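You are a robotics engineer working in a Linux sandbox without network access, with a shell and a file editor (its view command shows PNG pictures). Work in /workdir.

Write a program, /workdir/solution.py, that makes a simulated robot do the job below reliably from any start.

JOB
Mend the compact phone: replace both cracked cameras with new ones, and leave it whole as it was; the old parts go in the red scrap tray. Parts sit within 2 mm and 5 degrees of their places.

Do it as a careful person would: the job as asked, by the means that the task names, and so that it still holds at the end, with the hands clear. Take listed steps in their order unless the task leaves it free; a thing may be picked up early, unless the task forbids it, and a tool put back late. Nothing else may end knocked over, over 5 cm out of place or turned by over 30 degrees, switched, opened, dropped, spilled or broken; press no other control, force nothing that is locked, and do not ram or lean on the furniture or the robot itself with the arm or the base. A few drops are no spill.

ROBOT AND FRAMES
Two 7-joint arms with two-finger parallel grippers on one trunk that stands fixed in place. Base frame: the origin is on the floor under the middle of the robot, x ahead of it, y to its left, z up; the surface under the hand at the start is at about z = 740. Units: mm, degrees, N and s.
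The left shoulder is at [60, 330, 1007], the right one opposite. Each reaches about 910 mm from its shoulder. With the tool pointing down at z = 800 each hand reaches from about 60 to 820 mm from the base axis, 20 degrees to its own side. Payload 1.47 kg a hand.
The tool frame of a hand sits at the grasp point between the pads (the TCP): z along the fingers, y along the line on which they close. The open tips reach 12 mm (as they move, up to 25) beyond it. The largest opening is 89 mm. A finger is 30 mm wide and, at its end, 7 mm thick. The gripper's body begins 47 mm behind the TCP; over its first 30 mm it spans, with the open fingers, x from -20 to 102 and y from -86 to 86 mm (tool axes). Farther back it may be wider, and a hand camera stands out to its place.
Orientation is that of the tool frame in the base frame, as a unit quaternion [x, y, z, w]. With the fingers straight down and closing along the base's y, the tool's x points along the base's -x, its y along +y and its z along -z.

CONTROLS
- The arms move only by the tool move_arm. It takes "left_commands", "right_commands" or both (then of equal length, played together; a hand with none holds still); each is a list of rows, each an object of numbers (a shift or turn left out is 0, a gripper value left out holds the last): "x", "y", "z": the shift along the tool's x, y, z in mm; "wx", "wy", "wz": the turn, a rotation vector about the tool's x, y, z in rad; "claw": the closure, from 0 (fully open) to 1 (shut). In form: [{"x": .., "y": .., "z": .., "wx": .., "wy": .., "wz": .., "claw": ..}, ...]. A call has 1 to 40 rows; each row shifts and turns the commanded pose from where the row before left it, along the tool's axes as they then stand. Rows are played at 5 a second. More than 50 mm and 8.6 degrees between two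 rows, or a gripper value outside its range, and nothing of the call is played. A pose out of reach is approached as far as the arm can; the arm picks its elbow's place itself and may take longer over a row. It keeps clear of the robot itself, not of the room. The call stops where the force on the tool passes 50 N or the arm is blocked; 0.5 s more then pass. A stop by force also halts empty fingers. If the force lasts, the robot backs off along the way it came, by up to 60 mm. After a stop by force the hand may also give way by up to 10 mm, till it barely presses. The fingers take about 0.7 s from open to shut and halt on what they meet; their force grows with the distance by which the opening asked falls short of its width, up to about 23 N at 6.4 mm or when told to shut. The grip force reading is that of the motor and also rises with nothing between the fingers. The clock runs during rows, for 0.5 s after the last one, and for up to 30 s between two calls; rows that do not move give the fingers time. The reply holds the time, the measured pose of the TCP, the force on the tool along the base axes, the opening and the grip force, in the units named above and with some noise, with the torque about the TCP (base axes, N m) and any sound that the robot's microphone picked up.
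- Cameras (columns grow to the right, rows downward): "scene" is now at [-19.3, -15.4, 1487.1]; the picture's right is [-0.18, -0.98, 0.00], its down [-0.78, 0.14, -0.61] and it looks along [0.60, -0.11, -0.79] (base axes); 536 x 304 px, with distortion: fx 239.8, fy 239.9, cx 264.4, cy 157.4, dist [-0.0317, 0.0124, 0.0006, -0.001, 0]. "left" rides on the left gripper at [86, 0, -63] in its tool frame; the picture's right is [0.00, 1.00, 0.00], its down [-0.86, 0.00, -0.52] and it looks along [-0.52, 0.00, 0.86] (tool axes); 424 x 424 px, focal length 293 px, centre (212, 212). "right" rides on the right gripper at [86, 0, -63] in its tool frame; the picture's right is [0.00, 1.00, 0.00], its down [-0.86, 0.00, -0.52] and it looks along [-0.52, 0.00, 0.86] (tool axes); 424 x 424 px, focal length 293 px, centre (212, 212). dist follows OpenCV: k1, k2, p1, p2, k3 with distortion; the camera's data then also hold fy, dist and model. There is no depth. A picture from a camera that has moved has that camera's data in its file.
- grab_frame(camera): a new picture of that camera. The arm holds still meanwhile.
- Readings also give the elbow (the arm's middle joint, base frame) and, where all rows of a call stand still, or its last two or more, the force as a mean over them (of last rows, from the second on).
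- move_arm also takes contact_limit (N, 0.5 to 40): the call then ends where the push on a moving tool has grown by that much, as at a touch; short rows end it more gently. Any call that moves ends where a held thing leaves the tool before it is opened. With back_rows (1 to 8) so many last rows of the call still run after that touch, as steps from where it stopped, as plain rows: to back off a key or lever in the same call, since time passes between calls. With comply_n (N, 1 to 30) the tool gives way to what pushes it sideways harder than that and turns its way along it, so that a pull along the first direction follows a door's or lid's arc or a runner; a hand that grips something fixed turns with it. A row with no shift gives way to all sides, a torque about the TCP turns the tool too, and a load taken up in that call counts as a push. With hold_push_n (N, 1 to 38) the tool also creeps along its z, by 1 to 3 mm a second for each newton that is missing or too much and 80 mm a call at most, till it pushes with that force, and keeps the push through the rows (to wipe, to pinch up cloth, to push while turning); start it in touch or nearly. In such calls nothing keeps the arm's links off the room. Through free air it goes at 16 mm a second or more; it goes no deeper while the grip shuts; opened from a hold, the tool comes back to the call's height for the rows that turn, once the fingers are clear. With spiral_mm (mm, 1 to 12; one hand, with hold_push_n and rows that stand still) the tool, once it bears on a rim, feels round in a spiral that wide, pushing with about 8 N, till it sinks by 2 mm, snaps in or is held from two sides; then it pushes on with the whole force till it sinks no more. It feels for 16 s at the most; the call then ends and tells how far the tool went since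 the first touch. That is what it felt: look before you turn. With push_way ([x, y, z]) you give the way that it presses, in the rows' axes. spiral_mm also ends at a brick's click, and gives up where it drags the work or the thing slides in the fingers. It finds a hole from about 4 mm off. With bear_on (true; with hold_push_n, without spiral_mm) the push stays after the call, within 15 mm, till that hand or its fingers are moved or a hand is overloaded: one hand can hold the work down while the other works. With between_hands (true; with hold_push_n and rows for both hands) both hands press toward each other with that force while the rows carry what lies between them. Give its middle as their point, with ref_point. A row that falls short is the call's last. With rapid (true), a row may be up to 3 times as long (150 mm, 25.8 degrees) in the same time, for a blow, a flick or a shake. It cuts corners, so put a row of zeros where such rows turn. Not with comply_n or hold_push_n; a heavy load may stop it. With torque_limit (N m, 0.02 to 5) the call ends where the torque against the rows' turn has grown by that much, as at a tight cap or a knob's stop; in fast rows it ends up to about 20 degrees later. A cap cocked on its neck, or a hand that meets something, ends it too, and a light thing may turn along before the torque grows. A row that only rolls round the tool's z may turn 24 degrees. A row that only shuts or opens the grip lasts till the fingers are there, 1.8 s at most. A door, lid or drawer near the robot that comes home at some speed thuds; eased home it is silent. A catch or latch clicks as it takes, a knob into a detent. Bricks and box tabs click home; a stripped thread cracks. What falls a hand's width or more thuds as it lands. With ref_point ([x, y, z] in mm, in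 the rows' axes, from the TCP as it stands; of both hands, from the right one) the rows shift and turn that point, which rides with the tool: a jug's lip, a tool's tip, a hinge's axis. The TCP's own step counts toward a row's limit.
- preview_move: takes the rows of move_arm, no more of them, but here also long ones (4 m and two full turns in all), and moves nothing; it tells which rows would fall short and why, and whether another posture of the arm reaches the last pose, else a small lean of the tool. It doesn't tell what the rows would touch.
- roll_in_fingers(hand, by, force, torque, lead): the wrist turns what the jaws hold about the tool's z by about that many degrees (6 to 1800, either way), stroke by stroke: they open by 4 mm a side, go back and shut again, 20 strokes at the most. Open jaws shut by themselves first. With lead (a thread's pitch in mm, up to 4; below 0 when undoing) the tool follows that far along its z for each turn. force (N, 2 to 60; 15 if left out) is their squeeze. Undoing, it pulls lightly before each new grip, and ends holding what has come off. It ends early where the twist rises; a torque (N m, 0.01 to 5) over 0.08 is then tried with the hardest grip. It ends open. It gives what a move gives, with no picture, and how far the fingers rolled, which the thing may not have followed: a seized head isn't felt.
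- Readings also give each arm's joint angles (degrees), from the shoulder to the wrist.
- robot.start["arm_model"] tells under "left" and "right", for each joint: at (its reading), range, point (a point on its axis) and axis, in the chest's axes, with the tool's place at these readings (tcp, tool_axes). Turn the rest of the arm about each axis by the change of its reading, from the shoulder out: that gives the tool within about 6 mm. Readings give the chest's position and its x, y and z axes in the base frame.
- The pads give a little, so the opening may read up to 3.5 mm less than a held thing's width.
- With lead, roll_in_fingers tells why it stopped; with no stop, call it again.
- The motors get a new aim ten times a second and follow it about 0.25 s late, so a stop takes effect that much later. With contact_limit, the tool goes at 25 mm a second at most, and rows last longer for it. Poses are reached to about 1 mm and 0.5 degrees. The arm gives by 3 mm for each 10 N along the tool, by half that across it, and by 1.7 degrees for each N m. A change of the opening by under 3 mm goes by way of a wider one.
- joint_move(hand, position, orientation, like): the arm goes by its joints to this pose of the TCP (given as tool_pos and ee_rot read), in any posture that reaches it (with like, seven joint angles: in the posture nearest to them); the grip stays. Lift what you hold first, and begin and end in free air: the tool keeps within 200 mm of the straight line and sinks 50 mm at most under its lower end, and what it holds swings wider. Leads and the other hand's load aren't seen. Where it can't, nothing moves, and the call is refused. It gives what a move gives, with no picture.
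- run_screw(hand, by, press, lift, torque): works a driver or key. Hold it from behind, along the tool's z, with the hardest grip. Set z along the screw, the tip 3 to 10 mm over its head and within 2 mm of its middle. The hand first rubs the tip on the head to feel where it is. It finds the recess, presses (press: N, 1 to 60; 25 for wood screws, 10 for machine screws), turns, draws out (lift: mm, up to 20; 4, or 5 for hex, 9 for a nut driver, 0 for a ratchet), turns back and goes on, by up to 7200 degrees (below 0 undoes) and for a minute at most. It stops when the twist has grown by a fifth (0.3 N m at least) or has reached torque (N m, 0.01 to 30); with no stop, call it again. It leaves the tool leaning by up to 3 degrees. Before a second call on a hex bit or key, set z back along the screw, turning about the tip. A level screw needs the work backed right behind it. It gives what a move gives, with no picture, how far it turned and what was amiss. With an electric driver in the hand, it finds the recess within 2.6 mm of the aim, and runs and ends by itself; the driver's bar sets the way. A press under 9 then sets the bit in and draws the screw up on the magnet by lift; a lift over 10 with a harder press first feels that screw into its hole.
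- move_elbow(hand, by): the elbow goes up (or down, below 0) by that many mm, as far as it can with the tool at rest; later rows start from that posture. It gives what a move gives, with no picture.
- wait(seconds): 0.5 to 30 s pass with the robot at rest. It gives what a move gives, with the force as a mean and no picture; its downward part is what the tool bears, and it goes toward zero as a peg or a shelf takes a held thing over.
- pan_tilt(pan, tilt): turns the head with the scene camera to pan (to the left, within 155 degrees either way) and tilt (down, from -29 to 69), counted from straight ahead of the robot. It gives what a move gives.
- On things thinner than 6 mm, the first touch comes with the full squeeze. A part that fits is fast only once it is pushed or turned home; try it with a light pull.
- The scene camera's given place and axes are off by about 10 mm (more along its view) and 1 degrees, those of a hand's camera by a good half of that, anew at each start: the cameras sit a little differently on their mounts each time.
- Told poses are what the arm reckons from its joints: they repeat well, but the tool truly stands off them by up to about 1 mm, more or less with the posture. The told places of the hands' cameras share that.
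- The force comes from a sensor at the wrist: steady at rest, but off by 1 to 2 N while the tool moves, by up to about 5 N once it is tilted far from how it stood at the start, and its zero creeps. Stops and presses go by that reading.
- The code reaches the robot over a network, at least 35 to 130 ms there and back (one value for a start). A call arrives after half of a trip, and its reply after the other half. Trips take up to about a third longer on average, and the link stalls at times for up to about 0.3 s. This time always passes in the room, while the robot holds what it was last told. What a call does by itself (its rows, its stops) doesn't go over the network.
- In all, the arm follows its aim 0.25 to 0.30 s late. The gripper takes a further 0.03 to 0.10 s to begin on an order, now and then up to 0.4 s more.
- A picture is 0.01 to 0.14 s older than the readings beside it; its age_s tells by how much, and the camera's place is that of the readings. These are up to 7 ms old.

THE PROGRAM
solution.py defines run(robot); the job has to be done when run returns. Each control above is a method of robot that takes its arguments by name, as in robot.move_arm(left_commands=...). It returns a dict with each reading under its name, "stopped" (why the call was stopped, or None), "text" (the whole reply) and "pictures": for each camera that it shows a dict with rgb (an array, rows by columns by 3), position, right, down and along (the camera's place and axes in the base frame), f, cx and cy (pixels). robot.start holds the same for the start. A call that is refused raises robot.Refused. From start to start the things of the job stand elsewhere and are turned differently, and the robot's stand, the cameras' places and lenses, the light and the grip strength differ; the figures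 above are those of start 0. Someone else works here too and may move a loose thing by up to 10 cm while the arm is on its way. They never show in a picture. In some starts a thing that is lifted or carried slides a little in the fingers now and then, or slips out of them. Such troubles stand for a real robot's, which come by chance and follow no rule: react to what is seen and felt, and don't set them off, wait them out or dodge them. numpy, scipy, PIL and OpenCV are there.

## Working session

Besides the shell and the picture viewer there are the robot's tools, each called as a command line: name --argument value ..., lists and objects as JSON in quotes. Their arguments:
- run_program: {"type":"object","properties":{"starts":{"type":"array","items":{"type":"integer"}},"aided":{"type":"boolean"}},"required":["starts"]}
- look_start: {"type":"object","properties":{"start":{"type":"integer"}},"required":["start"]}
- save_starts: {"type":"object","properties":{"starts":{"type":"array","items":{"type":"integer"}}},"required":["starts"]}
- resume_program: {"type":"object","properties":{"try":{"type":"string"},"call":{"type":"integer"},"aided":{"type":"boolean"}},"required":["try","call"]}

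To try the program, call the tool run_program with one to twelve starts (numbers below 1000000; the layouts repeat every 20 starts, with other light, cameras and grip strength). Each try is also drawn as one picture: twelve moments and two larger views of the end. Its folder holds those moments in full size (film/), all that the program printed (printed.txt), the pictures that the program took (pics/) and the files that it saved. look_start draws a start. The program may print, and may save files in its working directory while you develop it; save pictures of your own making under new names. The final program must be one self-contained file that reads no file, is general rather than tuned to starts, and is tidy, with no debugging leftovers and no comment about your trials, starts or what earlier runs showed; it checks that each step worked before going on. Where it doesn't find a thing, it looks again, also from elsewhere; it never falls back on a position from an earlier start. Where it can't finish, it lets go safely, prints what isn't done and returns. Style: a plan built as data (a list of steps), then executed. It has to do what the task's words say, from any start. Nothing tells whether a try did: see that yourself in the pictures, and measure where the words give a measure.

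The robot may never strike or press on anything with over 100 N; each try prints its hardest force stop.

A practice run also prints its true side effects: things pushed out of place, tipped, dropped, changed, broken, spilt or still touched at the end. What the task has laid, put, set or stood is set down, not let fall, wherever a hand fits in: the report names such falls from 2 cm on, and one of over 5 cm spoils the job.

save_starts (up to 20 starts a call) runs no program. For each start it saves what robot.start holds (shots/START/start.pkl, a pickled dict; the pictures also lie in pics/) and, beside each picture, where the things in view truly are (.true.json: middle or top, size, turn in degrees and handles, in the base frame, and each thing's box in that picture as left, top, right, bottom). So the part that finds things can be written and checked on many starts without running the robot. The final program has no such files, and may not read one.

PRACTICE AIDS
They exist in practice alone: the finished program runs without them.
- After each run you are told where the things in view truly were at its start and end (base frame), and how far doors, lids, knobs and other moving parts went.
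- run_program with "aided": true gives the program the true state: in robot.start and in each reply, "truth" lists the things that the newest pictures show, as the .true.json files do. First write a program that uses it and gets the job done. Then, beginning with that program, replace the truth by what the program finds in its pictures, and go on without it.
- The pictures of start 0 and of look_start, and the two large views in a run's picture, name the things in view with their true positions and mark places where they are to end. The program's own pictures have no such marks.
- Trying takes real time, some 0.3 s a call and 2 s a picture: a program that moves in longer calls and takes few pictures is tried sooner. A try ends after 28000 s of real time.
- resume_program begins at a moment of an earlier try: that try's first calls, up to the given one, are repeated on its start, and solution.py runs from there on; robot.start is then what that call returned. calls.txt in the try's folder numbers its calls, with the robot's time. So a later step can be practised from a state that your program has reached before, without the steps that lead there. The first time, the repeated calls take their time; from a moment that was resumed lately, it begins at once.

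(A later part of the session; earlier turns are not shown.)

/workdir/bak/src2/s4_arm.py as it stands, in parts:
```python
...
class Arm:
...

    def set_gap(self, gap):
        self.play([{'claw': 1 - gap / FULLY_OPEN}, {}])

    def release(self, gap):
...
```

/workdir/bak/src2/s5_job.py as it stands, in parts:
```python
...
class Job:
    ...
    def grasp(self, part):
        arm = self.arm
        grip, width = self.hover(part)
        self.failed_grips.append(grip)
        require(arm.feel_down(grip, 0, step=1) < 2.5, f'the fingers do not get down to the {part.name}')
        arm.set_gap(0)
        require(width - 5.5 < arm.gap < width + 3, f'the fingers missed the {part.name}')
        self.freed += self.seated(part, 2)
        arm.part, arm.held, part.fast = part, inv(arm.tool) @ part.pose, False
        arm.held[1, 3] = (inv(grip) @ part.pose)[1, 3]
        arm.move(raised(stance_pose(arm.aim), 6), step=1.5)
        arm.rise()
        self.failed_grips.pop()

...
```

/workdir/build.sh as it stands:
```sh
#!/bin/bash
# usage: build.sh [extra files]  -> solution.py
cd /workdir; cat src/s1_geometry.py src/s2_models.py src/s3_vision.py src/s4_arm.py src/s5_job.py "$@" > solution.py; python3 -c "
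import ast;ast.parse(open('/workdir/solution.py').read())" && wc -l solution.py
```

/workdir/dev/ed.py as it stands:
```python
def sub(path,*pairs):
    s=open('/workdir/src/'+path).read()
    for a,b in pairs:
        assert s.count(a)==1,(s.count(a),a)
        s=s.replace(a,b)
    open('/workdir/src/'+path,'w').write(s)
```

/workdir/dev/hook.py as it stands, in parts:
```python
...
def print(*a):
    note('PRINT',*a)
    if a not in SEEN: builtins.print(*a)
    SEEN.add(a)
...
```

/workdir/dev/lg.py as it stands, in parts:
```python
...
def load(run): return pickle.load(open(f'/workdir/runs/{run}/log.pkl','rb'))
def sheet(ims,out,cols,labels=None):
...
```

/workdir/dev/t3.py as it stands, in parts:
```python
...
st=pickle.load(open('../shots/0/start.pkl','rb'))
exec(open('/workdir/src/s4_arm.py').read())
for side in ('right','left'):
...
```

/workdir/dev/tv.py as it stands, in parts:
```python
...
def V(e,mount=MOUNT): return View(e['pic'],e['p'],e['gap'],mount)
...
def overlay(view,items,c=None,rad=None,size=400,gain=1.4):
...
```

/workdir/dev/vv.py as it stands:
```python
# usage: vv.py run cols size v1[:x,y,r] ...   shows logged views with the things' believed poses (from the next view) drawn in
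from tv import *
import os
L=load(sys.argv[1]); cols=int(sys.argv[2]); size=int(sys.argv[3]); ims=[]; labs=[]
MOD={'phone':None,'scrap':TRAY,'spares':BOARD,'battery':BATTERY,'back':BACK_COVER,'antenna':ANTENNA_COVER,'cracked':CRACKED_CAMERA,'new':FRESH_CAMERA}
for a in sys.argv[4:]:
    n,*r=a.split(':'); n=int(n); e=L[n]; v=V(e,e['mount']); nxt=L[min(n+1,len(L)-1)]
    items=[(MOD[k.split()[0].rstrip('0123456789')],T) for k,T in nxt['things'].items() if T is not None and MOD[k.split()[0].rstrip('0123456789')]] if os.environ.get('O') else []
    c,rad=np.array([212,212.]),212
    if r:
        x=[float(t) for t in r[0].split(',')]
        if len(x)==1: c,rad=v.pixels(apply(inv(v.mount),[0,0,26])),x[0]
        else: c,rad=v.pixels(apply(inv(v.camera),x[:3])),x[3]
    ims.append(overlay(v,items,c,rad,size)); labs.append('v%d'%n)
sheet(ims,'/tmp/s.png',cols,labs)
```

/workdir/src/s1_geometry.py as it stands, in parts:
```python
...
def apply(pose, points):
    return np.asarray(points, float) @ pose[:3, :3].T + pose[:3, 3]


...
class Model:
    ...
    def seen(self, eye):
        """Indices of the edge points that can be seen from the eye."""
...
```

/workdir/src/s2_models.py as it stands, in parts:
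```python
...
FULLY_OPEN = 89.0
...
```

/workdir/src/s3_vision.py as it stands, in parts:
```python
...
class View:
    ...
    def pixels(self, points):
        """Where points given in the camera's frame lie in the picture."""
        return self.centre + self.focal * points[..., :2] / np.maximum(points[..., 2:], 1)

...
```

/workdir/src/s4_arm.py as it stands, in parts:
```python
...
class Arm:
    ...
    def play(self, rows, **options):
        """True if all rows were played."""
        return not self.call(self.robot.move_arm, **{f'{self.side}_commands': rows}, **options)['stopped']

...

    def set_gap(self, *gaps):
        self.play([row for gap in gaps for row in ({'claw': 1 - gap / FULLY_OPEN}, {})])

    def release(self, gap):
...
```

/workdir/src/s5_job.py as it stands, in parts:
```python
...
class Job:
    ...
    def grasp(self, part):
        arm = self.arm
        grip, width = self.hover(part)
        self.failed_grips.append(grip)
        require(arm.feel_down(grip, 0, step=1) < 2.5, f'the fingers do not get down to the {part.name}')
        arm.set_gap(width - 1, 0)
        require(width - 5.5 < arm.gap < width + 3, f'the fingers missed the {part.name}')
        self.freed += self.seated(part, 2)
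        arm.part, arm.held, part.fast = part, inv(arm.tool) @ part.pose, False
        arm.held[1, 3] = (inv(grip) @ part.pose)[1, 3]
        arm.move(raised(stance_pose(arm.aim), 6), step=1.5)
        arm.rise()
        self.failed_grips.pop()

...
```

```bash
cd /workdir; for s in 0 1; do echo == $s; grep -n -A26 -E 'slipped' runs/029_start$s/trace.txt | cut -c1-175 | head -100; done
```

```text
== 0
39:   64 PRINT take off the back cover: the back cover slipped out of the fingers
40-   64 take_off back cover
41-   66     * grey battery (580.0, -42.0, 769.0) -90.0 0
42-   66     * antenna cover (580.0, -91.0, 770.0) -90.0 0
43-   66     * back cover (488.0, -64.0, 745.0) -89.0 0
44-   69  sightings -> back cover v14 [[0.53 T(487.9 -62.3 742.8 y0.6 t0.0)] [0.52 T(487.0 -62.3 742.8 y1.2 t0.0)]]
45-   69  confirm -> back cover True 0.95 T(487.8 -64.2 739.9 y0.9 t0.0)
46-   69 take_off antenna cover
47-   76  sightings -> antenna cover v16 [[0.98 T(580.4 -91.2 767.7 y-0.2 t0.0)] [0.98 T(580.4 -91.2 767.7 y-0.2 t0.0)]]
48-   76  confirm -> antenna cover True 0.70 T(580.4 -91.0 766.6 y-0.2 t0.0) seat [ 0.4  0.4 -0.5] y-0.0 mis 0.61
49-   76  grasp antenna cover
50-   80   recheck -> antenna cover v18 True 0.94 T(580.1 -91.6 767.0 y-0.1 t0.0) seat [ 0.1 -0.2 -0. ] y0.0 mis 0.22
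51-   84   feel_down -> -0.25 xy [ 0.3 -0.1] F [-0.1, 0.1, 0.0] gap 53.6
52-   86   ~ heard: pop F [0.2, -0.2, 0.1] z 791.8
53-   86   set_gap -> 46.1 F [0.2, -0.2, 0.1]
54-   88  lay_down [right]
55-   95   feel_down -> -0.08 xy [-0.2  0.2] F [0.0, 0.0, -0.1] gap 46.1
56-   96   set_gap -> 58.3 F [0.0, 0.1, -0.3]
57-   99     * antenna cover (486.0, -170.0, 742.0) -90.0 0
58-   99  recheck -> antenna cover v19 True 0.97 T(485.9 -169.9 740.0 y-0.3 t0.0)
59-   99 scrap cracked camera
60-  102  recheck -> scrap tray v20 True 0.86 T(630.3 184.7 739.6 y179.9 t0.0)
61-  108  sightings -> cracked camera v21 [[0.71 T(567.0 -102.8 766.1 y-0.5 t0.0)] [0.70 T(567.1 -102.8 766.2 y0.1 t0.0)]]
62-  108  confirm -> cracked camera True 0.74 T(567.2 -102.6 766.4 y0.2 t0.0) seat [0.2 0.5 0.7] y0.3 mis 0.60
63-  108  grasp cracked camera
64-  112   sightings -> cracked camera v23 [[0.60 T(567.0 -103.1 765.7 y0.3 t0.0)] [0.59 T(567.0 -102.9 766.0 y0.6 t0.0)]]
65-  112   recheck -> cracked camera v23 True -1.00 T(567.0 -102.6 766.3 y-0.0 t0.0) seat [0.  0.4 0.6] y0.1 mis 0.46
--
84:  162 PRINT scrap the second cracked camera: the cracked camera slipped out of the fingers
85-  163 scrap cracked camera
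86-  166  recheck -> scrap tray v30 True 0.89 T(630.0 184.4 739.2 y179.7 t0.0)
87-  171  sightings -> cracked camera v31 [[0.71 T(593.2 -103.7 764.5 y0.2 t0.0)] [0.71 T(593.2 -103.8 764.5 y-0.0 t0.0)]]
88-  171  confirm -> cracked camera True 0.73 T(593.2 -102.9 765.9 y0.4 t0.0) seat [0.3 0.2 0.3] y0.5 mis 0.46
89-  171  grasp cracked camera
90-  176   recheck -> cracked camera v33 True 0.64 T(593.0 -102.8 766.0 y-0.1 t0.0) seat [0.1 0.3 0.3] y0.0 mis 0.34
91-  179   feel_down -> -0.08 xy [0.4 0. ] F [0.1, -0.1, -0.1] gap 14.4
92-  186   set_gap -> 8.6 F [-0.6, 0.1, 1.8]
93-  188   ~ STOP stopped in row 4 (right hand): the held thing left the tool; the commanded pose is now the measured one
94-  188   ~ gap 8.6 -> 0.0 at [ 593.4 -103.1  801.1]
95:  188 PRINT scrap the second cracked camera: the cracked camera slipped out of the fingers
96-  188 scrap cracked camera
97-  191  recheck -> scrap tray v34 True 0.91 T(629.9 184.4 739.2 y179.8 t0.0)
98-  196  sightings -> cracked camera v35 [[0.73 T(593.3 -104.2 763.6 y-0.3 t0.0)] [0.72 T(593.3 -104.1 763.8 y-0.1 t0.0)]]
99-  196  confirm -> cracked camera True 0.70 T(593.4 -102.6 766.2 y0.5 t0.0) seat [0.4 0.6 0.5] y0.6 mis 0.79
100-  196  grasp cracked camera
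101-  201   recheck -> cracked camera v37 True 0.66 T(593.0 -102.5 766.2 y-0.0 t0.0) seat [0.  0.6 0.5] y0.1 mis 0.65
102-  205   feel_down -> -0.43 xy [0.2 0.3] F [-0.3, -0.2, 0.2] gap 14.4
103-  211   set_gap -> 8.6 F [-1.4, -0.4, 1.6]
104-  212   ~ STOP stopped in row 4 (right hand): the held thing left the tool; the commanded pose is now the measured one
105-  212   ~ gap 8.6 -> 0.0 at [ 593.  -102.5  801.2]
106:  212 PRINT scrap the second cracked camera: the cracked camera slipped out of the fingers
107-  213 scrap cracked camera
108-  216  recheck -> scrap tray v38 True 0.91 T(630.1 184.4 739.3 y179.8 t0.1)
109-  222  sightings -> cracked camera v39 [[0.71 T(593.2 -102.9 765.8 y0.7 t0.0)] [0.71 T(593.2 -103.4 764.9 y-0.3 t0.0)]]
110-  222  confirm -> cracked camera True 0.73 T(593.2 -102.8 766.0 y0.3 t0.0) seat [0.2 0.3 0.3] y0.5 mis 0.48
111-  222  grasp cracked camera
112-  226   recheck -> cracked camera v41 True 0.64 T(593.1 -102.9 766.0 y-0.1 t0.0) seat [0.1 0.2 0.3] y0.1 mis 0.24
113-  229   feel_down -> -0.21 xy [ 0.1 -0.2] F [-0.2, 0.1, 0.1] gap 14.8
114-  236   set_gap -> 8.6 F [-0.6, -0.5, 1.6]
115-  237   ~ heard: pop F [0.0, 0.0, -0.1] z 800.9
116-  242     * cracked camera (603.0, 200.0, 781.0) -136.0 8
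117-  242  recheck -> scrap tray v42 True 0.85 T(630.1 184.0 738.9 y179.9 t0.1)
118-  247  feel_down -> -0.54 xy [0.1 0.3] F [0.1, 0.0, 0.8] gap 8.6
119-  248  set_gap -> 21.6 F [-0.1, 0.0, -0.1]
120-  252     * cracked camera (651.0, 149.0, 748.0) -159.0 0
121-  252     * cracked camera (603.0, 200.0, 748.0) -136.0 0
122-  252  recheck -> cracked camera v43 True 0.74 T(600.2 196.3 743.6 y-45.4 t0.0)
123-  252 fit_in battery
124-  252 fit_in new camera
125-  258  sightings -> new camera v44 [[0.79 T(527.3 -300.9 749.0 y-8.9 t0.0)] [0.79 T(527.3 -300.9 748.9 y-9.0 t0.0)]]
126-  258  confirm -> new camera True 0.79 T(527.4 -299.5 751.1 y-8.9 t0.0)
127-  258  grasp new camera
128-  262   recheck -> new camera v46 True 0.82 T(527.3 -299.8 751.0 y-9.4 t0.0)
129-  267   feel_down -> 0.07 xy [ 0.1 -0.2] F [0.0, -0.2, 0.1] gap 27.7
130-  269   set_gap -> 13.3 F [-0.1, -0.3, 0.1]
131-  272  insert new camera
132-  276   set_gap -> 0.0 F [0.0, 0.0, 0.2]
--
134:  276 PRINT fit the first new camera: the new camera slipped out of the fingers
135-  276 fit_in new camera
136-  278     * fresh camera (597.0, -141.0, 756.0) -161.0 90
137-  280  sightings -> new camera v47 [[0.59 T(592.6 -110.6 749.8 y90.0 t180.0)] [0.57 T(609.2 -99.2 772.5 y3.3 t90.0)]]
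138-  280  confirm -> new camera False 0.51 T(588.8 -115.2 779.5 y-0.5 t0.3)
139-  285  recheck -> new camera v49 False 0.35 T(588.8 -115.2 779.5 y-0.5 t0.3)
140-  285  search new camera
141-  287   sightings -> new camera v50 [[0.69 T(492.3 -140.9 776.6 y0.1 t180.0)] [0.69 T(478.0 -158.8 753.7 y-179.2 t180.0)]]
142-  306   sightings -> new camera v51 [[0.62 T(474.9 -158.0 755.9 y90.0 t180.0)] [0.58 T(474.3 -160.5 752.4 y-179.2 t180.0)]]
143-  306   confirm -> new camera False 0.56 T(588.8 -115.2 779.5 y-0.5 t0.3)
144-  313   sightings -> new camera v53 [[0.61 T(477.9 -156.7 755.4 y-91.0 t180.0)] [0.57 T(477.9 -154.3 754.9 y-91.1 t118.0)]]
145-  313   confirm -> new camera False 0.52 T(588.8 -115.2 779.5 y-0.5 t0.3)
146-  320   sightings -> new camera v55 [[0.67 T(611.0 -115.8 749.7 y2.0 t90.0)] [0.62 T(610.7 -98.4 771.0 y-0.4 t90.0)]]
147-  320   confirm -> new camera False 0.51 T(588.8 -115.2 779.5 y-0.5 t0.3)
148-  325   sightings -> new camera v57 [[0.69 T(475.6 -158.0 751.7 y-0.8 t180.0)] [0.67 T(478.9 -158.2 751.9 y9.3 t180.0)]]
149-  347   sightings -> new camera v58 [[0.59 T(473.7 -155.9 752.4 y0.3 t118.0)] [0.58 T(473.7 -159.7 754.4 y180.0 t180.0)]]
150-  347   confirm -> new camera False 0.56 T(588.8 -115.2 779.5 y-0.5 t0.3)
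151-  354   sightings -> new camera v60 [[0.59 T(478.6 -156.1 756.9 y-89.9 t180.0)] [0.57 T(473.9 -159.2 751.2 y0.6 t180.0)]]
152-  354   confirm -> new camera False 0.57 T(588.8 -115.2 779.5 y-0.5 t0.3)
153-  361   sightings -> new camera v62 [[0.59 T(568.1 -59.8 773.8 y-4.2 t180.0)] [0.57 T(588.9 -53.7 774.8 y-1.2 t180.0)]]
154-  361   confirm -> new camera False 0.58 T(588.8 -115.2 779.5 y-0.5 t0.3)
155-  366   sightings -> new camera v64 [[0.63 T(502.2 -120.7 752.6 y-172.8 t118.0)] [0.61 T(474.2 -159.6 755.2 y179.8 t180.0)]]
== 1
53:   85 PRINT take off the antenna cover: the antenna cover slipped out of the fingers
54-   85 take_off antenna cover
55-   86     * antenna cover (552.0, -169.0, 751.0) -99.0 172
56-   89  sightings -> antenna cover v17 [[0.13 T(558.2 -159.0 769.7 y-6.2 t0.0)] [0.12 T(556.9 -163.3 770.0 y-9.1 t12.0)]]
57-   89  confirm -> antenna cover False 0.09 T(580.6 -184.2 780.2 y-0.1 t0.1)
58-   98  recheck -> antenna cover v19 False 0.03 T(580.6 -184.2 780.2 y-0.1 t0.1)
59-   98  search antenna cover
60-   99   sightings -> antenna cover v20 [[0.29 T(672.0 -457.1 750.5 y170.8 t24.0)] [0.26 T(685.1 -461.3 749.1 y0.9 t24.0)]]
61-  131   sightings -> antenna cover v21 [[0.14 T(391.2 -472.2 743.1 y142.5 t0.0)] [0.07 T(558.7 -160.2 766.1 y7.9 t0.0)]]
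62-  163   sightings -> antenna cover v22 [[0.09 T(548.8 -168.8 751.6 y-8.7 t0.0)] [0.06 T(551.3 -165.3 747.4 y-4.5 t0.0)]]
63-  200   sightings -> antenna cover v23 [[0.31 T(410.7 -192.2 756.4 y89.9 t48.0)] [0.19 T(408.6 -193.5 756.9 y-83.3 t48.0)]]
64-  236   sightings -> antenna cover v24 [[0.35 T(471.9 -454.6 748.5 y-178.7 t24.0)] [0.30 T(732.1 -452.1 749.1 y156.6 t24.0)]]
65-  268   sightings -> antenna cover v25 [[0.21 T(571.7 -463.2 750.6 y-179.7 t24.0)] [0.14 T(713.9 -460.9 750.3 y172.7 t24.0)]]
66-  301   sightings -> antenna cover v26 [[0.32 T(621.7 31.8 778.8 y179.4 t48.0)] [0.30 T(633.9 32.1 779.5 y179.9 t48.0)]]
67-  335   sightings -> antenna cover v27 [[0.33 T(667.1 -467.8 756.8 y179.7 t48.0)] [0.24 T(712.2 -726.9 752.8 y94.4 t24.0)]]
68-  369   sightings -> antenna cover v28 [[0.27 T(612.2 13.6 754.9 y1.1 t36.0)] [0.26 T(620.9 15.4 755.1 y178.1 t36.0)]]
69-  402   sightings -> antenna cover v29 [[0.14 T(330.2 -461.8 745.0 y140.7 t0.0)] [0.14 T(551.6 -168.9 745.5 y171.6 t0.0)]]
70-  434   sightings -> antenna cover v30 [[0.10 T(548.4 -169.7 752.5 y-9.1 t0.0)] [0.09 T(370.6 -465.3 742.0 y174.1 t0.0)]]
71-  467   sightings -> antenna cover v31 [[0.16 T(552.3 -180.9 742.7 y177.7 t0.0)] [0.14 T(549.6 -140.2 766.2 y174.1 t0.0)]]
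72-  501   sightings -> antenna cover v32 [[0.32 T(617.7 -466.8 757.3 y179.5 t48.0)] [0.32 T(521.2 -467.8 756.8 y179.2 t48.0)]]
73-  535   sightings -> antenna cover v33 [[0.30 T(593.1 -67.1 757.8 y-174.0 t36.0)] [0.21 T(613.6 -74.4 743.1 y-97.8 t0.0)]]
74-  571   sightings -> antenna cover v34 [[0.16 T(544.2 -169.3 743.3 y80.1 t0.0)] [0.09 T(563.4 -182.1 777.1 y-9.3 t0.0)]]
75-  603   sightings -> antenna cover v35 [[0.14 T(649.2 -199.4 742.2 y-98.0 t0.0)] [0.12 T(562.9 -195.1 766.1 y8.3 t0.0)]]
76-  636   sightings -> antenna cover v36 [[0.27 T(619.2 381.1 743.1 y-90.6 t0.0)] [0.25 T(619.4 365.1 742.7 y-89.3 t0.0)]]
77-  670   sightings -> antenna cover v37 [[0.18 T(563.1 -214.3 767.1 y8.8 t0.0)] [0.18 T(563.1 -214.7 767.3 y9.2 t0.0)]]
78-  704   sightings -> antenna cover v38 [[0.31 T(619.2 447.5 742.4 y1.9 t0.0)] [0.30 T(612.4 421.3 754.9 y-83.6 t24.0)]]
79-  737   sightings -> antenna cover v39 [[0.06 T(555.1 -171.3 742.9 y58.1 t0.0)] [0.06 T(553.3 -171.4 741.9 y-8.5 t0.0)]]
```

```bash
cd /workdir; grep -H -E 'left the tool|slipped' runs/*/trace.txt runs/*/printed.txt | grep -v '^runs/029.*PRINT' | cut -c1-170 | head -30; sed -n 65,84p runs/029_start0/trace.txt | cut -c1-150; grep -h -B1 'set_gap -> 8\.' runs/029*/trace.txt runs/024_start10[0-3]/trace.txt | cut -c1-100 | head -50
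```

```text
runs/023_start23/trace.txt:  190  ~ STOP stopped in row 1 (right hand): the held thing left the tool; the commanded pose is now the measured one
runs/023_start23/trace.txt:    raise Setback(f'the {part.name} slipped out of the fingers')
runs/023_start23/trace.txt:<run_path>.Setback: the back cover slipped out of the fingers
runs/029_start0/trace.txt:  188   ~ STOP stopped in row 4 (right hand): the held thing left the tool; the commanded pose is now the measured one
runs/029_start0/trace.txt:  212   ~ STOP stopped in row 4 (right hand): the held thing left the tool; the commanded pose is now the measured one
runs/023_start23/printed.txt:    raise Setback(f'the {part.name} slipped out of the fingers')
runs/023_start23/printed.txt:<run_path>.Setback: the back cover slipped out of the fingers
runs/026_start23/printed.txt:stopped in row 1 (right hand): the held thing left the tool; the commanded pose is now the measured one
runs/027_start23/printed.txt:stopped in row 1 (right hand): the held thing left the tool; the commanded pose is now the measured one
runs/029_start0/printed.txt:take off the back cover: the back cover slipped out of the fingers
runs/029_start0/printed.txt:scrap the second cracked camera: the cracked camera slipped out of the fingers
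runs/029_start0/printed.txt:fit the first new camera: the new camera slipped out of the fingers
runs/029_start1/printed.txt:take off the antenna cover: the antenna cover slipped out of the fingers
runs/029_start2/printed.txt:fit the second new camera: the new camera slipped out of the fingers
runs/029_start4/printed.txt:scrap the second cracked camera: the cracked camera slipped out of the fingers
runs/029_start5/printed.txt:take off the back cover: the back cover slipped out of the fingers
runs/029_start6/printed.txt:fit the second new camera: the new camera slipped out of the fingers
  112   recheck -> cracked camera v23 True -1.00 T(567.0 -102.6 766.3 y-0.0 t0.0) seat [0.  0.4 0.6] y0.1 mis 0.46
  117   feel_down -> 0.27 xy [0. 0.] F [0.0, 0.1, -0.1] gap 14.4
  123   set_gap -> 8.6 F [0.5, 0.2, 0.2]
  125   ~ heard: pop F [0.0, 0.1, -0.2] z 801.6
  129     * cracked camera (604.0, 164.0, 781.0) -138.0 4
  129  recheck -> scrap tray v24 True 0.97 T(630.2 184.7 739.4 y179.9 t0.0)
  134  feel_down -> -0.05 xy [0. 0.] F [0.0, 0.0, 0.6] gap 8.6
  135  set_gap -> 22.3 F [-0.1, 0.1, -0.2]
  139     * cracked camera (604.0, 164.0, 748.0) -138.0 0
  139  recheck -> cracked camera v25 True 0.73 T(600.4 160.4 743.6 y-47.4 t0.0)
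  139 scrap cracked camera
  140  recheck -> scrap tray v26 True 0.88 T(630.2 184.7 739.3 y179.8 t0.0)
  146  sightings -> cracked camera v27 [[0.74 T(593.1 -102.7 765.7 y0.3 t0.0)] [0.74 T(593.1 -102.7 765.7 y0.5 t0.0)]]
  146  confirm -> cracked camera True 0.74 T(593.1 -102.5 766.1 y0.3 t0.0) seat [0.2 0.7 0.4] y0.4 mis 0.74
  146  grasp cracked camera
  150   recheck -> cracked camera v29 True 0.65 T(593.1 -102.8 766.2 y0.3 t0.0) seat [0.2 0.4 0.5] y0.4 mis 0.45
  154   feel_down -> -0.45 xy [ 0.2 -0. ] F [-0.1, 0.2, -0.1] gap 14.8
  160   set_gap -> 8.6 F [-0.3, 0.7, 2.4]
  162   ~ gap 8.6 -> 0.0 at [ 593.  -103.1  800.9]
  162 PRINT scrap the second cracked camera: the cracked camera slipped out of the fingers
  117   feel_down -> 0.27 xy [0. 0.] F [0.0, 0.1, -0.1] gap 14.4
  123   set_gap -> 8.6 F [0.5, 0.2, 0.2]
--
  154   feel_down -> -0.45 xy [ 0.2 -0. ] F [-0.1, 0.2, -0.1] gap 14.8
  160   set_gap -> 8.6 F [-0.3, 0.7, 2.4]
--
  179   feel_down -> -0.08 xy [0.4 0. ] F [0.1, -0.1, -0.1] gap 14.4
  186   set_gap -> 8.6 F [-0.6, 0.1, 1.8]
--
  205   feel_down -> -0.43 xy [0.2 0.3] F [-0.3, -0.2, 0.2] gap 14.4
  211   set_gap -> 8.6 F [-1.4, -0.4, 1.6]
--
  229   feel_down -> -0.21 xy [ 0.1 -0.2] F [-0.2, 0.1, 0.1] gap 14.8
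  236   set_gap -> 8.6 F [-0.6, -0.5, 1.6]
--
  106   feel_down -> -0.48 xy [ 0.3 -0.2] F [-0.2, -0.1, 0.2] gap 14.7
  108   set_gap -> 8.8 F [-0.5, 0.0, 2.7]
--
  134   feel_down -> 0.33 xy [0. 0.] F [-0.2, -0.1, 0.6] gap 14.4
  140   set_gap -> 8.8 F [-0.3, 0.3, 2.7]
--
  241   feel_down -> 0.22 xy [-0.2 -0. ] F [-0.2, -0.2, 0.5] gap 14.4
  247   set_gap -> 8.3 F [0.4, -0.4, 1.6]
--
  106   feel_down -> -0.38 xy [-0.1 -0.2] F [0.0, -0.2, 0.0] gap 14.8
  108   set_gap -> 8.8 F [-0.5, -0.2, 3.0]
--
  133   feel_down -> 0.42 xy [-0.2  0. ] F [0.5, -0.3, 0.2] gap 14.8
  135   set_gap -> 8.8 F [0.4, -0.2, 2.9]
--
  103   feel_down -> 0.16 xy [0.2 0.4] F [0.0, -0.3, 0.3] gap 14.8
  105   set_gap -> 8.6 F [-1.0, -0.3, 2.7]
--
  130   feel_down -> -0.04 xy [ 0.1 -0.1] F [0.0, -0.3, 0.3] gap 14.8
  132   set_gap -> 8.6 F [-0.7, -0.1, 2.6]
--
  103   feel_down -> 0.40 xy [0.1 0. ] F [0.5, -0.1, -0.1] gap 14.0
  104   set_gap -> 8.8 F [0.4, 0.0, 1.5]
--
  129   feel_down -> -0.33 xy [-0.3 -0.2] F [0.7, -0.1, -0.2] gap 14.8
  130   set_gap -> 8.8 F [0.1, -0.1, 2.3]
--
   99   feel_down -> 0.10 xy [0.2 0.1] F [-0.4, 0.3, 0.3] gap 14.4
  100   set_gap -> 8.7 F [-1.7, 0.2, 2.8]
--
  124   feel_down -> -0.29 xy [-0.1 -0.2] F [-0.5, 0.4, 0.1] gap 14.4
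  125   set_gap -> 8.7 F [0.0, 0.3, 2.4]
--
  104   feel_down -> -0.46 xy [-0.3 -0.4] F [-0.1, 0.1, -0.2] gap 14.4
  106   set_gap -> 8.8 F [0.5, 0.3, 2.2]
```

```bash
cd /workdir; for s in 2 4; do echo == $s; grep -n -A42 -E 'DROP' runs/029_start$s/trace.txt | cut -c1-165 | head -$((s==2?100:24)); done
```

```text
== 2
111:  211   PRINT DROP new camera 0.9 T(657.5 -112.0 805.6 y90.6 t179.7)
112-  211 PRINT fit the second new camera: the new camera slipped out of the fingers
113-  211 fit_in new camera
114-  212     * fresh camera (612.0, -125.0, 746.0) -89.0 90
115-  215  sightings -> new camera v35 [[0.66 T(649.6 -89.6 750.0 y-11.9 t90.0)] [0.65 T(648.9 -98.9 772.4 y-2.0 t90.0)]]
116-  215  confirm -> new camera False 0.53 T(657.6 -112.0 779.6 y0.6 t0.3)
117-  219  recheck -> new camera v37 False 0.33 T(657.6 -112.0 779.6 y0.6 t0.3)
118-  219  search new camera
119-  220   sightings -> new camera v38 [[0.68 T(696.5 -111.5 746.6 y-1.2 t0.0)] [0.68 T(696.5 -111.5 746.6 y-1.2 t0.0)]]
120-  227   sightings -> new camera v39 [[0.74 T(692.7 -103.8 764.2 y0.3 t0.0)] [0.48 T(691.9 -116.3 743.6 y-67.1 t0.0)]]
121-  227   confirm -> new camera True 0.75 T(692.8 -102.3 766.4 y0.5 t0.0)
122-  227  grasp new camera
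123-  236   recheck -> new camera v41 True 0.65 T(692.9 -102.1 766.4 y0.6 t0.0)
124-  241   feel_down -> 0.22 xy [-0.2 -0. ] F [-0.2, -0.2, 0.5] gap 14.4
125-  247   set_gap -> 8.3 F [0.4, -0.4, 1.6]
126-  248   ~ heard: pop F [0.0, 0.0, 0.0] z 801.1
127-  249  lay_down [right right]
128-  254   feel_down -> 6.94 xy [ 0.6 -0.5] F [-0.4, -0.1, 0.5] gap 8.3
129-  261   feel_down -> 0.24 xy [ 0.1 -0.2] F [-0.1, -0.2, 0.2] gap 8.3
130-  263   set_gap -> 25.3 F [0.1, -0.2, -0.1]
131-  271     * fresh camera (612.0, -125.0, 746.0) -88.0 90
132-  271     * fresh camera (542.0, -158.0, 744.0) -90.0 0
133-  271  recheck -> new camera v42 True 0.83 T(541.1 -163.5 739.8 y-0.5 t0.0)
134-  271  grasp new camera
135-  273   recheck -> new camera v43 True 0.78 T(541.2 -163.5 739.8 y-0.4 t0.0)
136-  279   feel_down -> 0.22 xy [0.1 0.1] F [-0.3, 0.1, 0.4] gap 27.5
137-  281   set_gap -> 13.1 F [-0.4, -0.3, 0.2]
138-  284  insert new camera
139-  287   set_gap -> 0.0 F [-0.3, -0.2, 0.3]
140:  287   PRINT DROP new camera 0.15 T(567.2 -150.6 806.0 y89.8 t179.8)
141-  287 PRINT fit the second new camera: the new camera slipped out of the fingers
142-  287 PRINT fit the second new camera: other parts were heard to come loose
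143-  287 take_off back cover
144-  289     * fresh camera (549.0, -154.0, 744.0) -86.0 0
145-  291  sightings -> back cover v44 [[0.50 T(578.0 -57.1 742.2 y0.1 t0.0)] [0.45 T(578.4 -59.1 739.7 y179.8 t0.1)]]
146-  291  confirm -> back cover True 0.97 T(578.4 -59.1 739.8 y-0.1 t0.1)
147-  291 take_off antenna cover
148-  300  sightings -> antenna cover v46 [[0.98 T(581.5 49.7 740.1 y0.1 t0.0)] [0.98 T(581.5 49.7 740.1 y0.1 t0.0)]]
149-  300  confirm -> antenna cover True 0.96 T(581.5 49.9 740.5 y0.0 t0.0)
150-  300 scrap cracked camera
151-  303  recheck -> scrap tray v48 True 0.98 T(729.1 185.8 739.3 y179.4 t0.0)
152-  307  sightings -> cracked camera v49 [[0.79 T(702.5 160.9 743.8 y-52.9 t0.0)] [0.78 T(702.5 160.9 743.8 y-52.8 t0.0)]]
153-  307  confirm -> cracked camera True 0.74 T(702.7 160.8 743.1 y-53.0 t0.0)
154-  307 scrap cracked camera
155-  311  recheck -> scrap tray v51 True 0.98 T(729.2 185.4 739.1 y179.4 t0.0)
156-  315  sightings -> cracked camera v52 [[0.77 T(702.2 196.4 743.0 y-46.8 t0.0)] [0.77 T(702.2 196.4 743.2 y-46.6 t0.0)]]
157-  315  confirm -> cracked camera True 0.74 T(702.3 196.6 743.2 y-46.9 t0.0)
158-  315 fit_in battery
159-  322  sightings -> battery v54 [[0.88 T(679.9 -37.0 766.4 y-0.1 t0.0)] [0.33 T(684.7 -51.9 737.2 y-0.1 t0.0)]]
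160-  322  confirm -> battery True 0.86 T(679.9 -36.8 766.7 y-0.1 t0.0) seat [0.3 0.  0.5] y0.1 mis 0.35
161-  322  press battery
162-  340  grasp battery
163-  343   recheck -> battery v56 True 0.82 T(679.8 -36.9 766.7 y-0.1 t0.0) seat [ 0.2 -0.1  0.5] y0.0 mis 0.27
164-  348   feel_down -> 0.21 xy [ 0.2 -0.2] F [-0.5, -0.1, 0.5] gap 53.1
165-  349   set_gap -> 46.1 F [-0.5, -0.3, 0.3]
166-  351   ~ heard: pop F [-0.5, -0.3, -0.1] z 797.0
167-  352  insert battery
168-  355      * grey battery (680.0, -42.0, 776.0) -90.0 0
169-  355   measure_held -> [0.67] 0.67 held [-0.0, 0.17, -0.44] rot [-0.4 -0.1  0.2] phone T(679.6 -50.4 739.7 y-0.1 t0.1)
170-  359   feel_down -> 1.67 xy [0.1 0.5] F [-0.4, -0.4, 0.8] gap 46.1
171-  360   set_gap -> 52.8 F [-0.4, -0.2, 0.0]
172-  363     * grey battery (680.0, -42.0, 770.0) -90.0 0
173-  363  recheck -> battery v58 True 0.86 T(679.8 -36.8 767.2 y-0.1 t0.0) seat [0.2 0.  0.9] y0.0 mis 0.26
174-  363  press battery
175-  369   ~ heard: snap F [-0.8, -0.6, 2.6] z 795.7
176-  373  recheck -> battery v59 True 0.89 T(679.7 -36.8 766.6 y-0.0 t0.0) seat [0.2 0.  0.4] y0.1 mis 0.25
177-  373 fit_in new camera
178-  378  sightings -> new camera v60 [[0.61 T(708.6 -86.3 774.1 y-158.8 t90.0)] [0.61 T(692.8 -96.3 771.8 y-0.4 t90.0)]]
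179-  378  confirm -> new camera False 0.54 T(692.9 -102.8 766.1 y0.1 t0.0) seat [0.4 0.3 0.5] y0.2 mis 0.58
180-  383  recheck -> new camera v62 False 0.18 T(692.9 -102.8 766.1 y0.1 t0.0) seat [0.4 0.3 0.5] y0.2 mis 0.58
181-  383  search new camera
182-  385   sightings -> new camera v63 [[0.58 T(667.5 -59.5 774.5 y-1.8 t180.0)] [0.55 T(691.8 -111.5 749.8 y-2.5 t90.0)]]
== 4
78:  143  PRINT DROP cracked camera 0.9 T(643.7 170.1 805.3 y45.5 t165.4)
79-  143 PRINT scrap the second cracked camera: the cracked camera slipped out of the fingers
80-  143 scrap cracked camera
81-  145     * cracked camera (654.0, 165.0, 748.0) -140.0 0
82-  145     * cracked camera (642.0, 141.0, 754.0) 129.0 121
83-  145  recheck -> scrap tray v26 True 0.98 T(679.9 185.4 739.5 y0.0 t0.0)
84-  149  sightings -> cracked camera v27 [[0.25 T(664.9 177.0 750.4 y74.1 t90.0)] [0.24 T(664.7 175.4 750.4 y-144.6 t90.0)]]
85-  149  confirm -> cracked camera False 0.22 T(649.3 175.1 775.8 y-44.8 t14.6)
86-  153  recheck -> cracked camera v29 False 0.29 T(649.3 175.1 775.8 y-44.8 t14.6)
87-  153  search cracked camera
88-  154   sightings -> cracked camera v30 [[0.43 T(624.8 231.3 751.4 y159.1 t90.0)] [0.39 T(637.0 123.4 751.5 y-91.5 t118.0)]]
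89-  162   sightings -> cracked camera v31 [[0.46 T(641.0 140.7 751.9 y-168.2 t118.0)] [0.43 T(752.4 55.5 751.1 y58.6 t118.0)]]
90-  175   sightings -> cracked camera v32 [[0.38 T(633.3 150.8 750.7 y76.2 t90.0)] [0.36 T(643.9 144.4 751.1 y-119.8 t118.0)]]
91-  175   confirm -> cracked camera False 0.28 T(649.3 175.1 775.8 y-44.8 t14.6)
92-  178   sightings -> cracked camera v34 [[0.52 T(640.5 143.3 751.8 y49.5 t180.0)] [0.50 T(640.5 143.4 751.8 y50.1 t180.0)]]
93-  190   sightings -> cracked camera v35 [[0.61 T(639.1 145.1 750.3 y37.8 t118.0)] [0.59 T(639.4 144.9 749.6 y39.2 t118.0)]]
94-  190   confirm -> cracked camera False 0.54 T(649.3 175.1 775.8 y-44.8 t14.6)
95-  197   sightings -> cracked camera v37 [[0.58 T(638.9 145.0 752.1 y126.0 t118.0)] [0.56 T(638.9 145.1 752.2 y125.0 t118.0)]]
96-  208   sightings -> cracked camera v38 [[0.46 T(638.4 145.8 751.4 y-48.0 t118.0)] [0.41 T(635.9 142.0 753.4 y-51.5 t118.0)]]
97-  208   confirm -> cracked camera False 0.54 T(649.3 175.1 775.8 y-44.8 t14.6)
98-  214   sightings -> cracked camera v40 [[0.59 T(613.3 -8.3 775.6 y177.4 t118.0)] [0.58 T(621.7 -163.3 749.5 y141.8 t90.0)]]
99-  230   sightings -> cracked camera v41 [[0.43 T(608.8 -18.8 745.4 y90.0 t0.0)] [0.42 T(608.8 -18.8 745.5 y91.1 t0.0)]]
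100-  230   confirm -> cracked camera False 0.39 T(649.3 175.1 775.8 y-44.8 t14.6)
101-  237   sightings -> cracked camera v43 [[0.45 T(637.2 -149.8 776.0 y-127.9 t118.0)] [0.44 T(637.4 -150.0 775.4 y-126.3 t118.0)]]
```

```bash
cd /workdir/dev; python3 - <<'E'
from ed import sub
sub('s4_arm.py',("""    def set_gap(self, *gaps):
        self.play([row for gap in gaps for row in ({'claw': 1 - gap / FULLY_OPEN}, {})])
""","""    def set_gap(self, gap):
        self.play([{'claw': 1 - gap / FULLY_OPEN}, {}])
"""))
sub('s5_job.py',("        arm.set_gap(width - 1, 0)\n","        arm.set_gap(0)\n"))
E
cat tv.py; python3 vv.py 029_start2 3 424 5 35 38 2>&1 | tail -3
```

```text
import sys,pickle,time; sys.path.insert(0,'/workdir/dev')
exec(''.join(open('/workdir/src/'+f).read() for f in ('s1_geometry.py','s2_models.py','s3_vision.py')))
from lg import load,get,sheet
np.set_printoptions(suppress=True,precision=2,linewidth=200)
def V(e,mount=MOUNT): return View(e['pic'],e['p'],e['gap'],mount)
def vec(T): return np.r_[T[:3,3],rotation_vector(T)]
def overlay(view,items,c=None,rad=None,size=400,gain=1.4):
    items=[(m,inv(view.camera)@T) for m,T in items]
    if c is None:
        uv=np.vstack([view.pixels(apply(T,m.corners)) for m,T in items]) if items else np.array([[0,0],[424,424]]); lo,hi=np.clip(uv.min(0),0,424),np.clip(uv.max(0),0,424); c=(lo+hi)/2
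        rad=rad or (hi-lo).max()/2+10
    s=size/2/rad
    M=np.array([[-s,0,(c[0]+rad)*s],[0,-s,(c[1]+rad)*s]],float)
    o=cv2.warpAffine(view.rgb*(0.7+0.3*view.clear[...,None]),M,(size,size),flags=cv2.INTER_CUBIC)
    o=np.clip(255*(np.clip(o,0,255)/255.)**(1/gain),0,255).astype(np.uint8)
    for m,T in items:
        uv=view.pixels(apply(T,m.points[m.seen(inv(T)[:3,3])]))@M[:,:2].T+M[:,2]
        for p in np.clip(uv,-999,9999): cv2.circle(o,tuple(int(round(v*8)) for v in p),8,(255,0,255),-1,cv2.LINE_AA,3)
    return o
def turns(step,full=360): return [rotation([0,0,a]) for a in range(0,full,step)]
```

View /tmp/s.png

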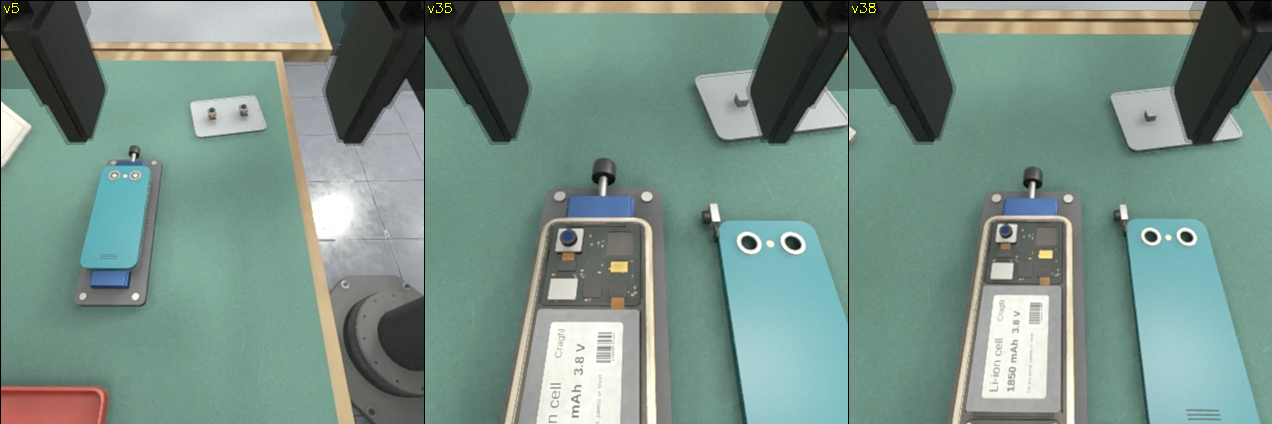

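```bash
cd /workdir; grep -n 'set_gap' src/*.py; ./build.sh; cp solution.py bak/sol_clean_029.py; ls dev; cat dev/lg.py
```

```text
src/s4_arm.py:158:    def set_gap(self, gap):
src/s4_arm.py:163:        self.set_gap(min(gap, FULLY_OPEN))
src/s5_job.py:316:        arm.set_gap(0)
src/s5_job.py:500:            arm.set_gap(min(arm.gap + 4, FULLY_OPEN))
1171 solution.py
a1.py
a2.py
arm1.py
e1.py
e2.py
e3.py
e4.py
e5.py
e6.py
e7.py
e8.py
e9.py
ed.py
hook.py
lg.py
lib0.py
m1.py
m2.py
m3.py
m4.py
m5.py
m6.py
mont.py
sum.sh
t1.py
t2.py
t3.py
t4.py
t5.py
t6.py
tv.py
v0.py
vv.py
x1.py
x2.py
x3.py
x4.py
import pickle, numpy as np, cv2, sys
def load(run): return pickle.load(open(f'/workdir/runs/{run}/log.pkl','rb'))
def sheet(ims,out,cols,labels=None):
    H=max(i.shape[0] for i in ims); W=max(i.shape[1] for i in ims)
    rows=(len(ims)+cols-1)//cols
    S=np.zeros((rows*H,cols*W,3),np.uint8)
    for k,i in enumerate(ims):
        i=np.ascontiguousarray(i)
        if i.ndim==2: i=np.dstack([i]*3)
        if labels: cv2.putText(i,str(labels[k]),(3,12),cv2.FONT_HERSHEY_SIMPLEX,0.45,(255,255,0),1)
        S[k//cols*H:k//cols*H+i.shape[0],k%cols*W:k%cols*W+i.shape[1]]=i
    cv2.imwrite(out,S[:,:,::-1])
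if __name__=='__main__':
    L=load(sys.argv[1]); tags=sys.argv[3:]
    E=[e for t in tags for e in L if e['tag']==t]
    sheet([e['pic']['rgb'][::-1,::-1].copy() if e['cam']!='scene' else e['pic']['rgb'] for e in E],'/tmp/s.png',int(sys.argv[2]),[e['tag'] for e in E])
def proj(pic,X):
    d=np.asarray(X,float)-pic['position']
    return np.stack([pic['cx']+pic['f']*(d@pic['right'])/(d@pic['along']),pic['cy']+pic['f']*(d@pic['down'])/(d@pic['along'])],-1)
def crop(rgb,c,r,s,gain=1):
    M=np.array([[-s,0,(c[0]+r)*s],[0,-s,(c[1]+r)*s]],float)
    o=cv2.warpAffine(rgb,M,(int(2*r*s),int(2*r*s)),flags=cv2.INTER_CUBIC)
    return np.clip(255*(o/255.)**(1/gain),0,255).astype(np.uint8)
def ortho(pic,c,z,w,h,s,gain=1.0):
    # picture: right = -x, down = +y  (as the turned hand picture)
    xs=c[0]+w/2-(np.arange(int(w*s))+.5)/s; ys=c[1]-h/2+(np.arange(int(h*s))+.5)/s
    X,Y=np.meshgrid(xs,ys); uv=proj(pic,np.stack([X,Y,np.full_like(X,z)],-1)).astype(np.float32)
    o=cv2.remap(pic['rgb'],uv[...,0],uv[...,1],cv2.INTER_CUBIC)
    return np.clip(255*(o/255.)**(1/gain),0,255).astype(np.uint8)
def grid(o,w,h,s,step=10):
    o=o.copy()
    for x in np.arange(-(w//2//step)*step,w/2,step):
        u=int((w/2-x)*s); o[::4,min(u,o.shape[1]-1)]=(255,0,255); cv2.putText(o,str(int(x)),(u+2,o.shape[0]-4),0,0.4,(255,255,0),1)
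    for y in np.arange(-(h//2//step)*step,h/2,step):
        v=int((h/2+y)*s); o[min(v,o.shape[0]-1),::4]=(255,0,255); cv2.putText(o,str(int(y)),(2,v-2),0,0.4,(255,255,0),1)
    return o
def get(L,t): return [e for e in L if e['tag']==t][0]
```

```bash
cd /workdir; awk 'NR<=3 || (NR>=84 && NR<=104)' runs/029_start0/calls.txt | cut -c1-220
```

```text
1 3.5 s move_arm
2 5.7 s joint_move
3 15.7 s move_arm
84 134.9 s move_arm
85 136.2 s move_arm
86 138.6 s move_arm
87 138.8 s grab_frame
88 140.3 s move_arm
89 140.4 s grab_frame
90 143.1 s move_arm
91 143.2 s grab_frame
92 145.7 s move_arm
93 145.8 s grab_frame
94 149.0 s move_arm
95 149.9 s joint_move
96 150.1 s grab_frame
97 151.0 s move_arm
98 152.3 s move_arm
99 153.8 s move_arm
100 160.2 s move_arm
101 162.3 s move_arm
102 163.1 s move_arm
103 165.8 s move_arm
104 165.9 s grab_frame
```

```bash
cd /workdir; cat > solution.py <<'E'
def run(robot):
    def rd(r): return 'z %.1f gap %.1f grip %.1f F %s %s' % (r['right_tool_pos'][2], r['right_finger_gap'], r['right_finger_force'], r['right_wrist_force'], [l for l in r['text'].split('\n') if l.startswith('heard')])
    print(rd(robot.start))
    r = robot.move_arm(right_commands=[{'claw': 1}, {}]); print('closed', rd(r), r['clock'])
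    for i in range(12):
        r = robot.move_arm(right_commands=[{'z': -0.6}]); print(rd(r), r['stopped'])
E
```

```text
(no output)
```

resume_program --try "029_start0" --call 99 --aided true

```text
start 0: the program ran to its end; ended at 166 s after 13 calls; force stops 0; side effects: mend old camera1 is still touched; picture: runs/030_start0/film.png
truly, at the start (base frame, mm): fresh camera middle [528.0, -294.0, 755.0], turned -99.0 degrees; fresh camera middle [577.0, -302.0, 755.0], turned -99.0 degrees; back cover middle [580.0, -50.0, 771.0], turned -90.0 degrees; mend scrap top [630.0, 185.0, 744.0], turned -90.0 degrees; spares board middle [552.0, -303.0, 745.0], turned -99.0 degrees; red scrap tray middle [630.0, 185.0, 750.0], turned -90.0 degrees
truly, at the end (base frame, mm): grey battery middle [580.0, -42.0, 769.0], turned -90.0 degrees; antenna cover middle [486.0, -170.0, 742.0], turned -90.0 degrees; back cover middle [488.0, -64.0, 745.0], turned -89.0 degrees; cracked camera middle [593.0, -97.0, 777.0], turned -90.0 degrees; mend scrap top [630.0, 185.0, 744.0], turned -90.0 degrees; spares board middle [552.0, -303.0, 745.0], turned -99.0 degrees; red scrap tray middle [630.0, 185.0, 750.0], turned -90.0 degrees; compact phone leaflet middle [889.0, -33.0, 873.0], turned -79.0 degrees; front cover middle [488.0, 460.0, 749.0], turned -90.0 degrees; screen window middle [570.0, 428.0, 752.0], turned -90.0 degrees; number keypad middle [570.0, 496.0, 754.0], turned -90.0 degrees; fascia parts board middle [560.0, 460.0, 745.0], turned -90.0 degrees; back shell middle [475.0, 665.0, 745.0], turned -90.0 degrees; call keypad middle [645.0, 418.0, 754.0], turned -90.0 degrees; small screen middle [645.0, 488.0, 753.0], turned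 -90.0 degrees
z 795.0 gap 14.8 grip 0.0 F [-0.1, 0.2, -0.1] []
closed z 795.7 gap 8.6 grip 23.5 F [-0.2, 0.0, 2.4] [] 155.0
z 795.7 gap 8.6 grip 23.2 F [0.3, 0.3, 0.6] [] None
z 795.7 gap 8.6 grip 23.1 F [1.1, 0.5, -1.9] [] None
z 797.4 gap 8.6 grip 23.3 F [0.1, 0.0, -0.1] ['heard: pop'] None
z 798.0 gap 8.6 grip 22.5 F [0.2, 0.1, -0.3] [] None
z 798.1 gap 8.6 grip 22.9 F [0.0, 0.1, -0.2] [] None
z 799.0 gap 8.6 grip 22.8 F [-0.1, 0.0, -0.1] [] None
z 798.9 gap 8.6 grip 22.8 F [0.1, 0.0, -0.1] [] None
z 800.0 gap 8.6 grip 22.4 F [0.1, 0.0, -0.2] [] None
z 801.0 gap 8.6 grip 23.0 F [0.1, 0.0, -0.2] [] None
z 801.1 gap 8.6 grip 23.4 F [0.0, -0.1, -0.3] [] None
z 802.1 gap 8.6 grip 22.7 F [0.0, -0.2, 0.0] [] None
z 802.0 gap 8.6 grip 23.1 F [0.0, -0.1, -0.2] [] None
```

```bash
cd /workdir/dev; cat > c1.py <<'E'
from tv import *
def closeups(run,xyz,k=4):
    L=load(run); out=[]
    for i,e in enumerate(L):
        v=V(e,e['mount']); c=apply(inv(v.camera),xyz)
        if c[2]<50: continue
        uv=v.pixels(c)
        if (uv>30).all() and (uv<394).all() and v.clear[int(uv[1]),int(uv[0])]>0 and e['t']>T0: out.append((c[2],i,uv,v))
    out.sort(key=lambda o:o[0]); seen=[]; res=[]
    for d,i,uv,v in out:
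        if all(norm(v.eye-s)>40 for s in seen): seen.append(v.eye); res.append((overlay(v,[],uv,22*293/d,260),'%s v%d d%.0f'%(run[-2:],i,d)))
    return res[:k]
ims=[]
for run,xyz,T0 in (('029_start2',(612,-125,746),212),('029_start0',(597,-141,756),277),('029_start4',(642,141,754),144),('029_start1',(552,-169,751),86)):
    ims+=closeups(run,np.array(xyz,float))
sheet([i for i,l in ims],'/tmp/s.png',4,[l for i,l in ims])
E
python3 c1.py
```

```text
(no output)
```

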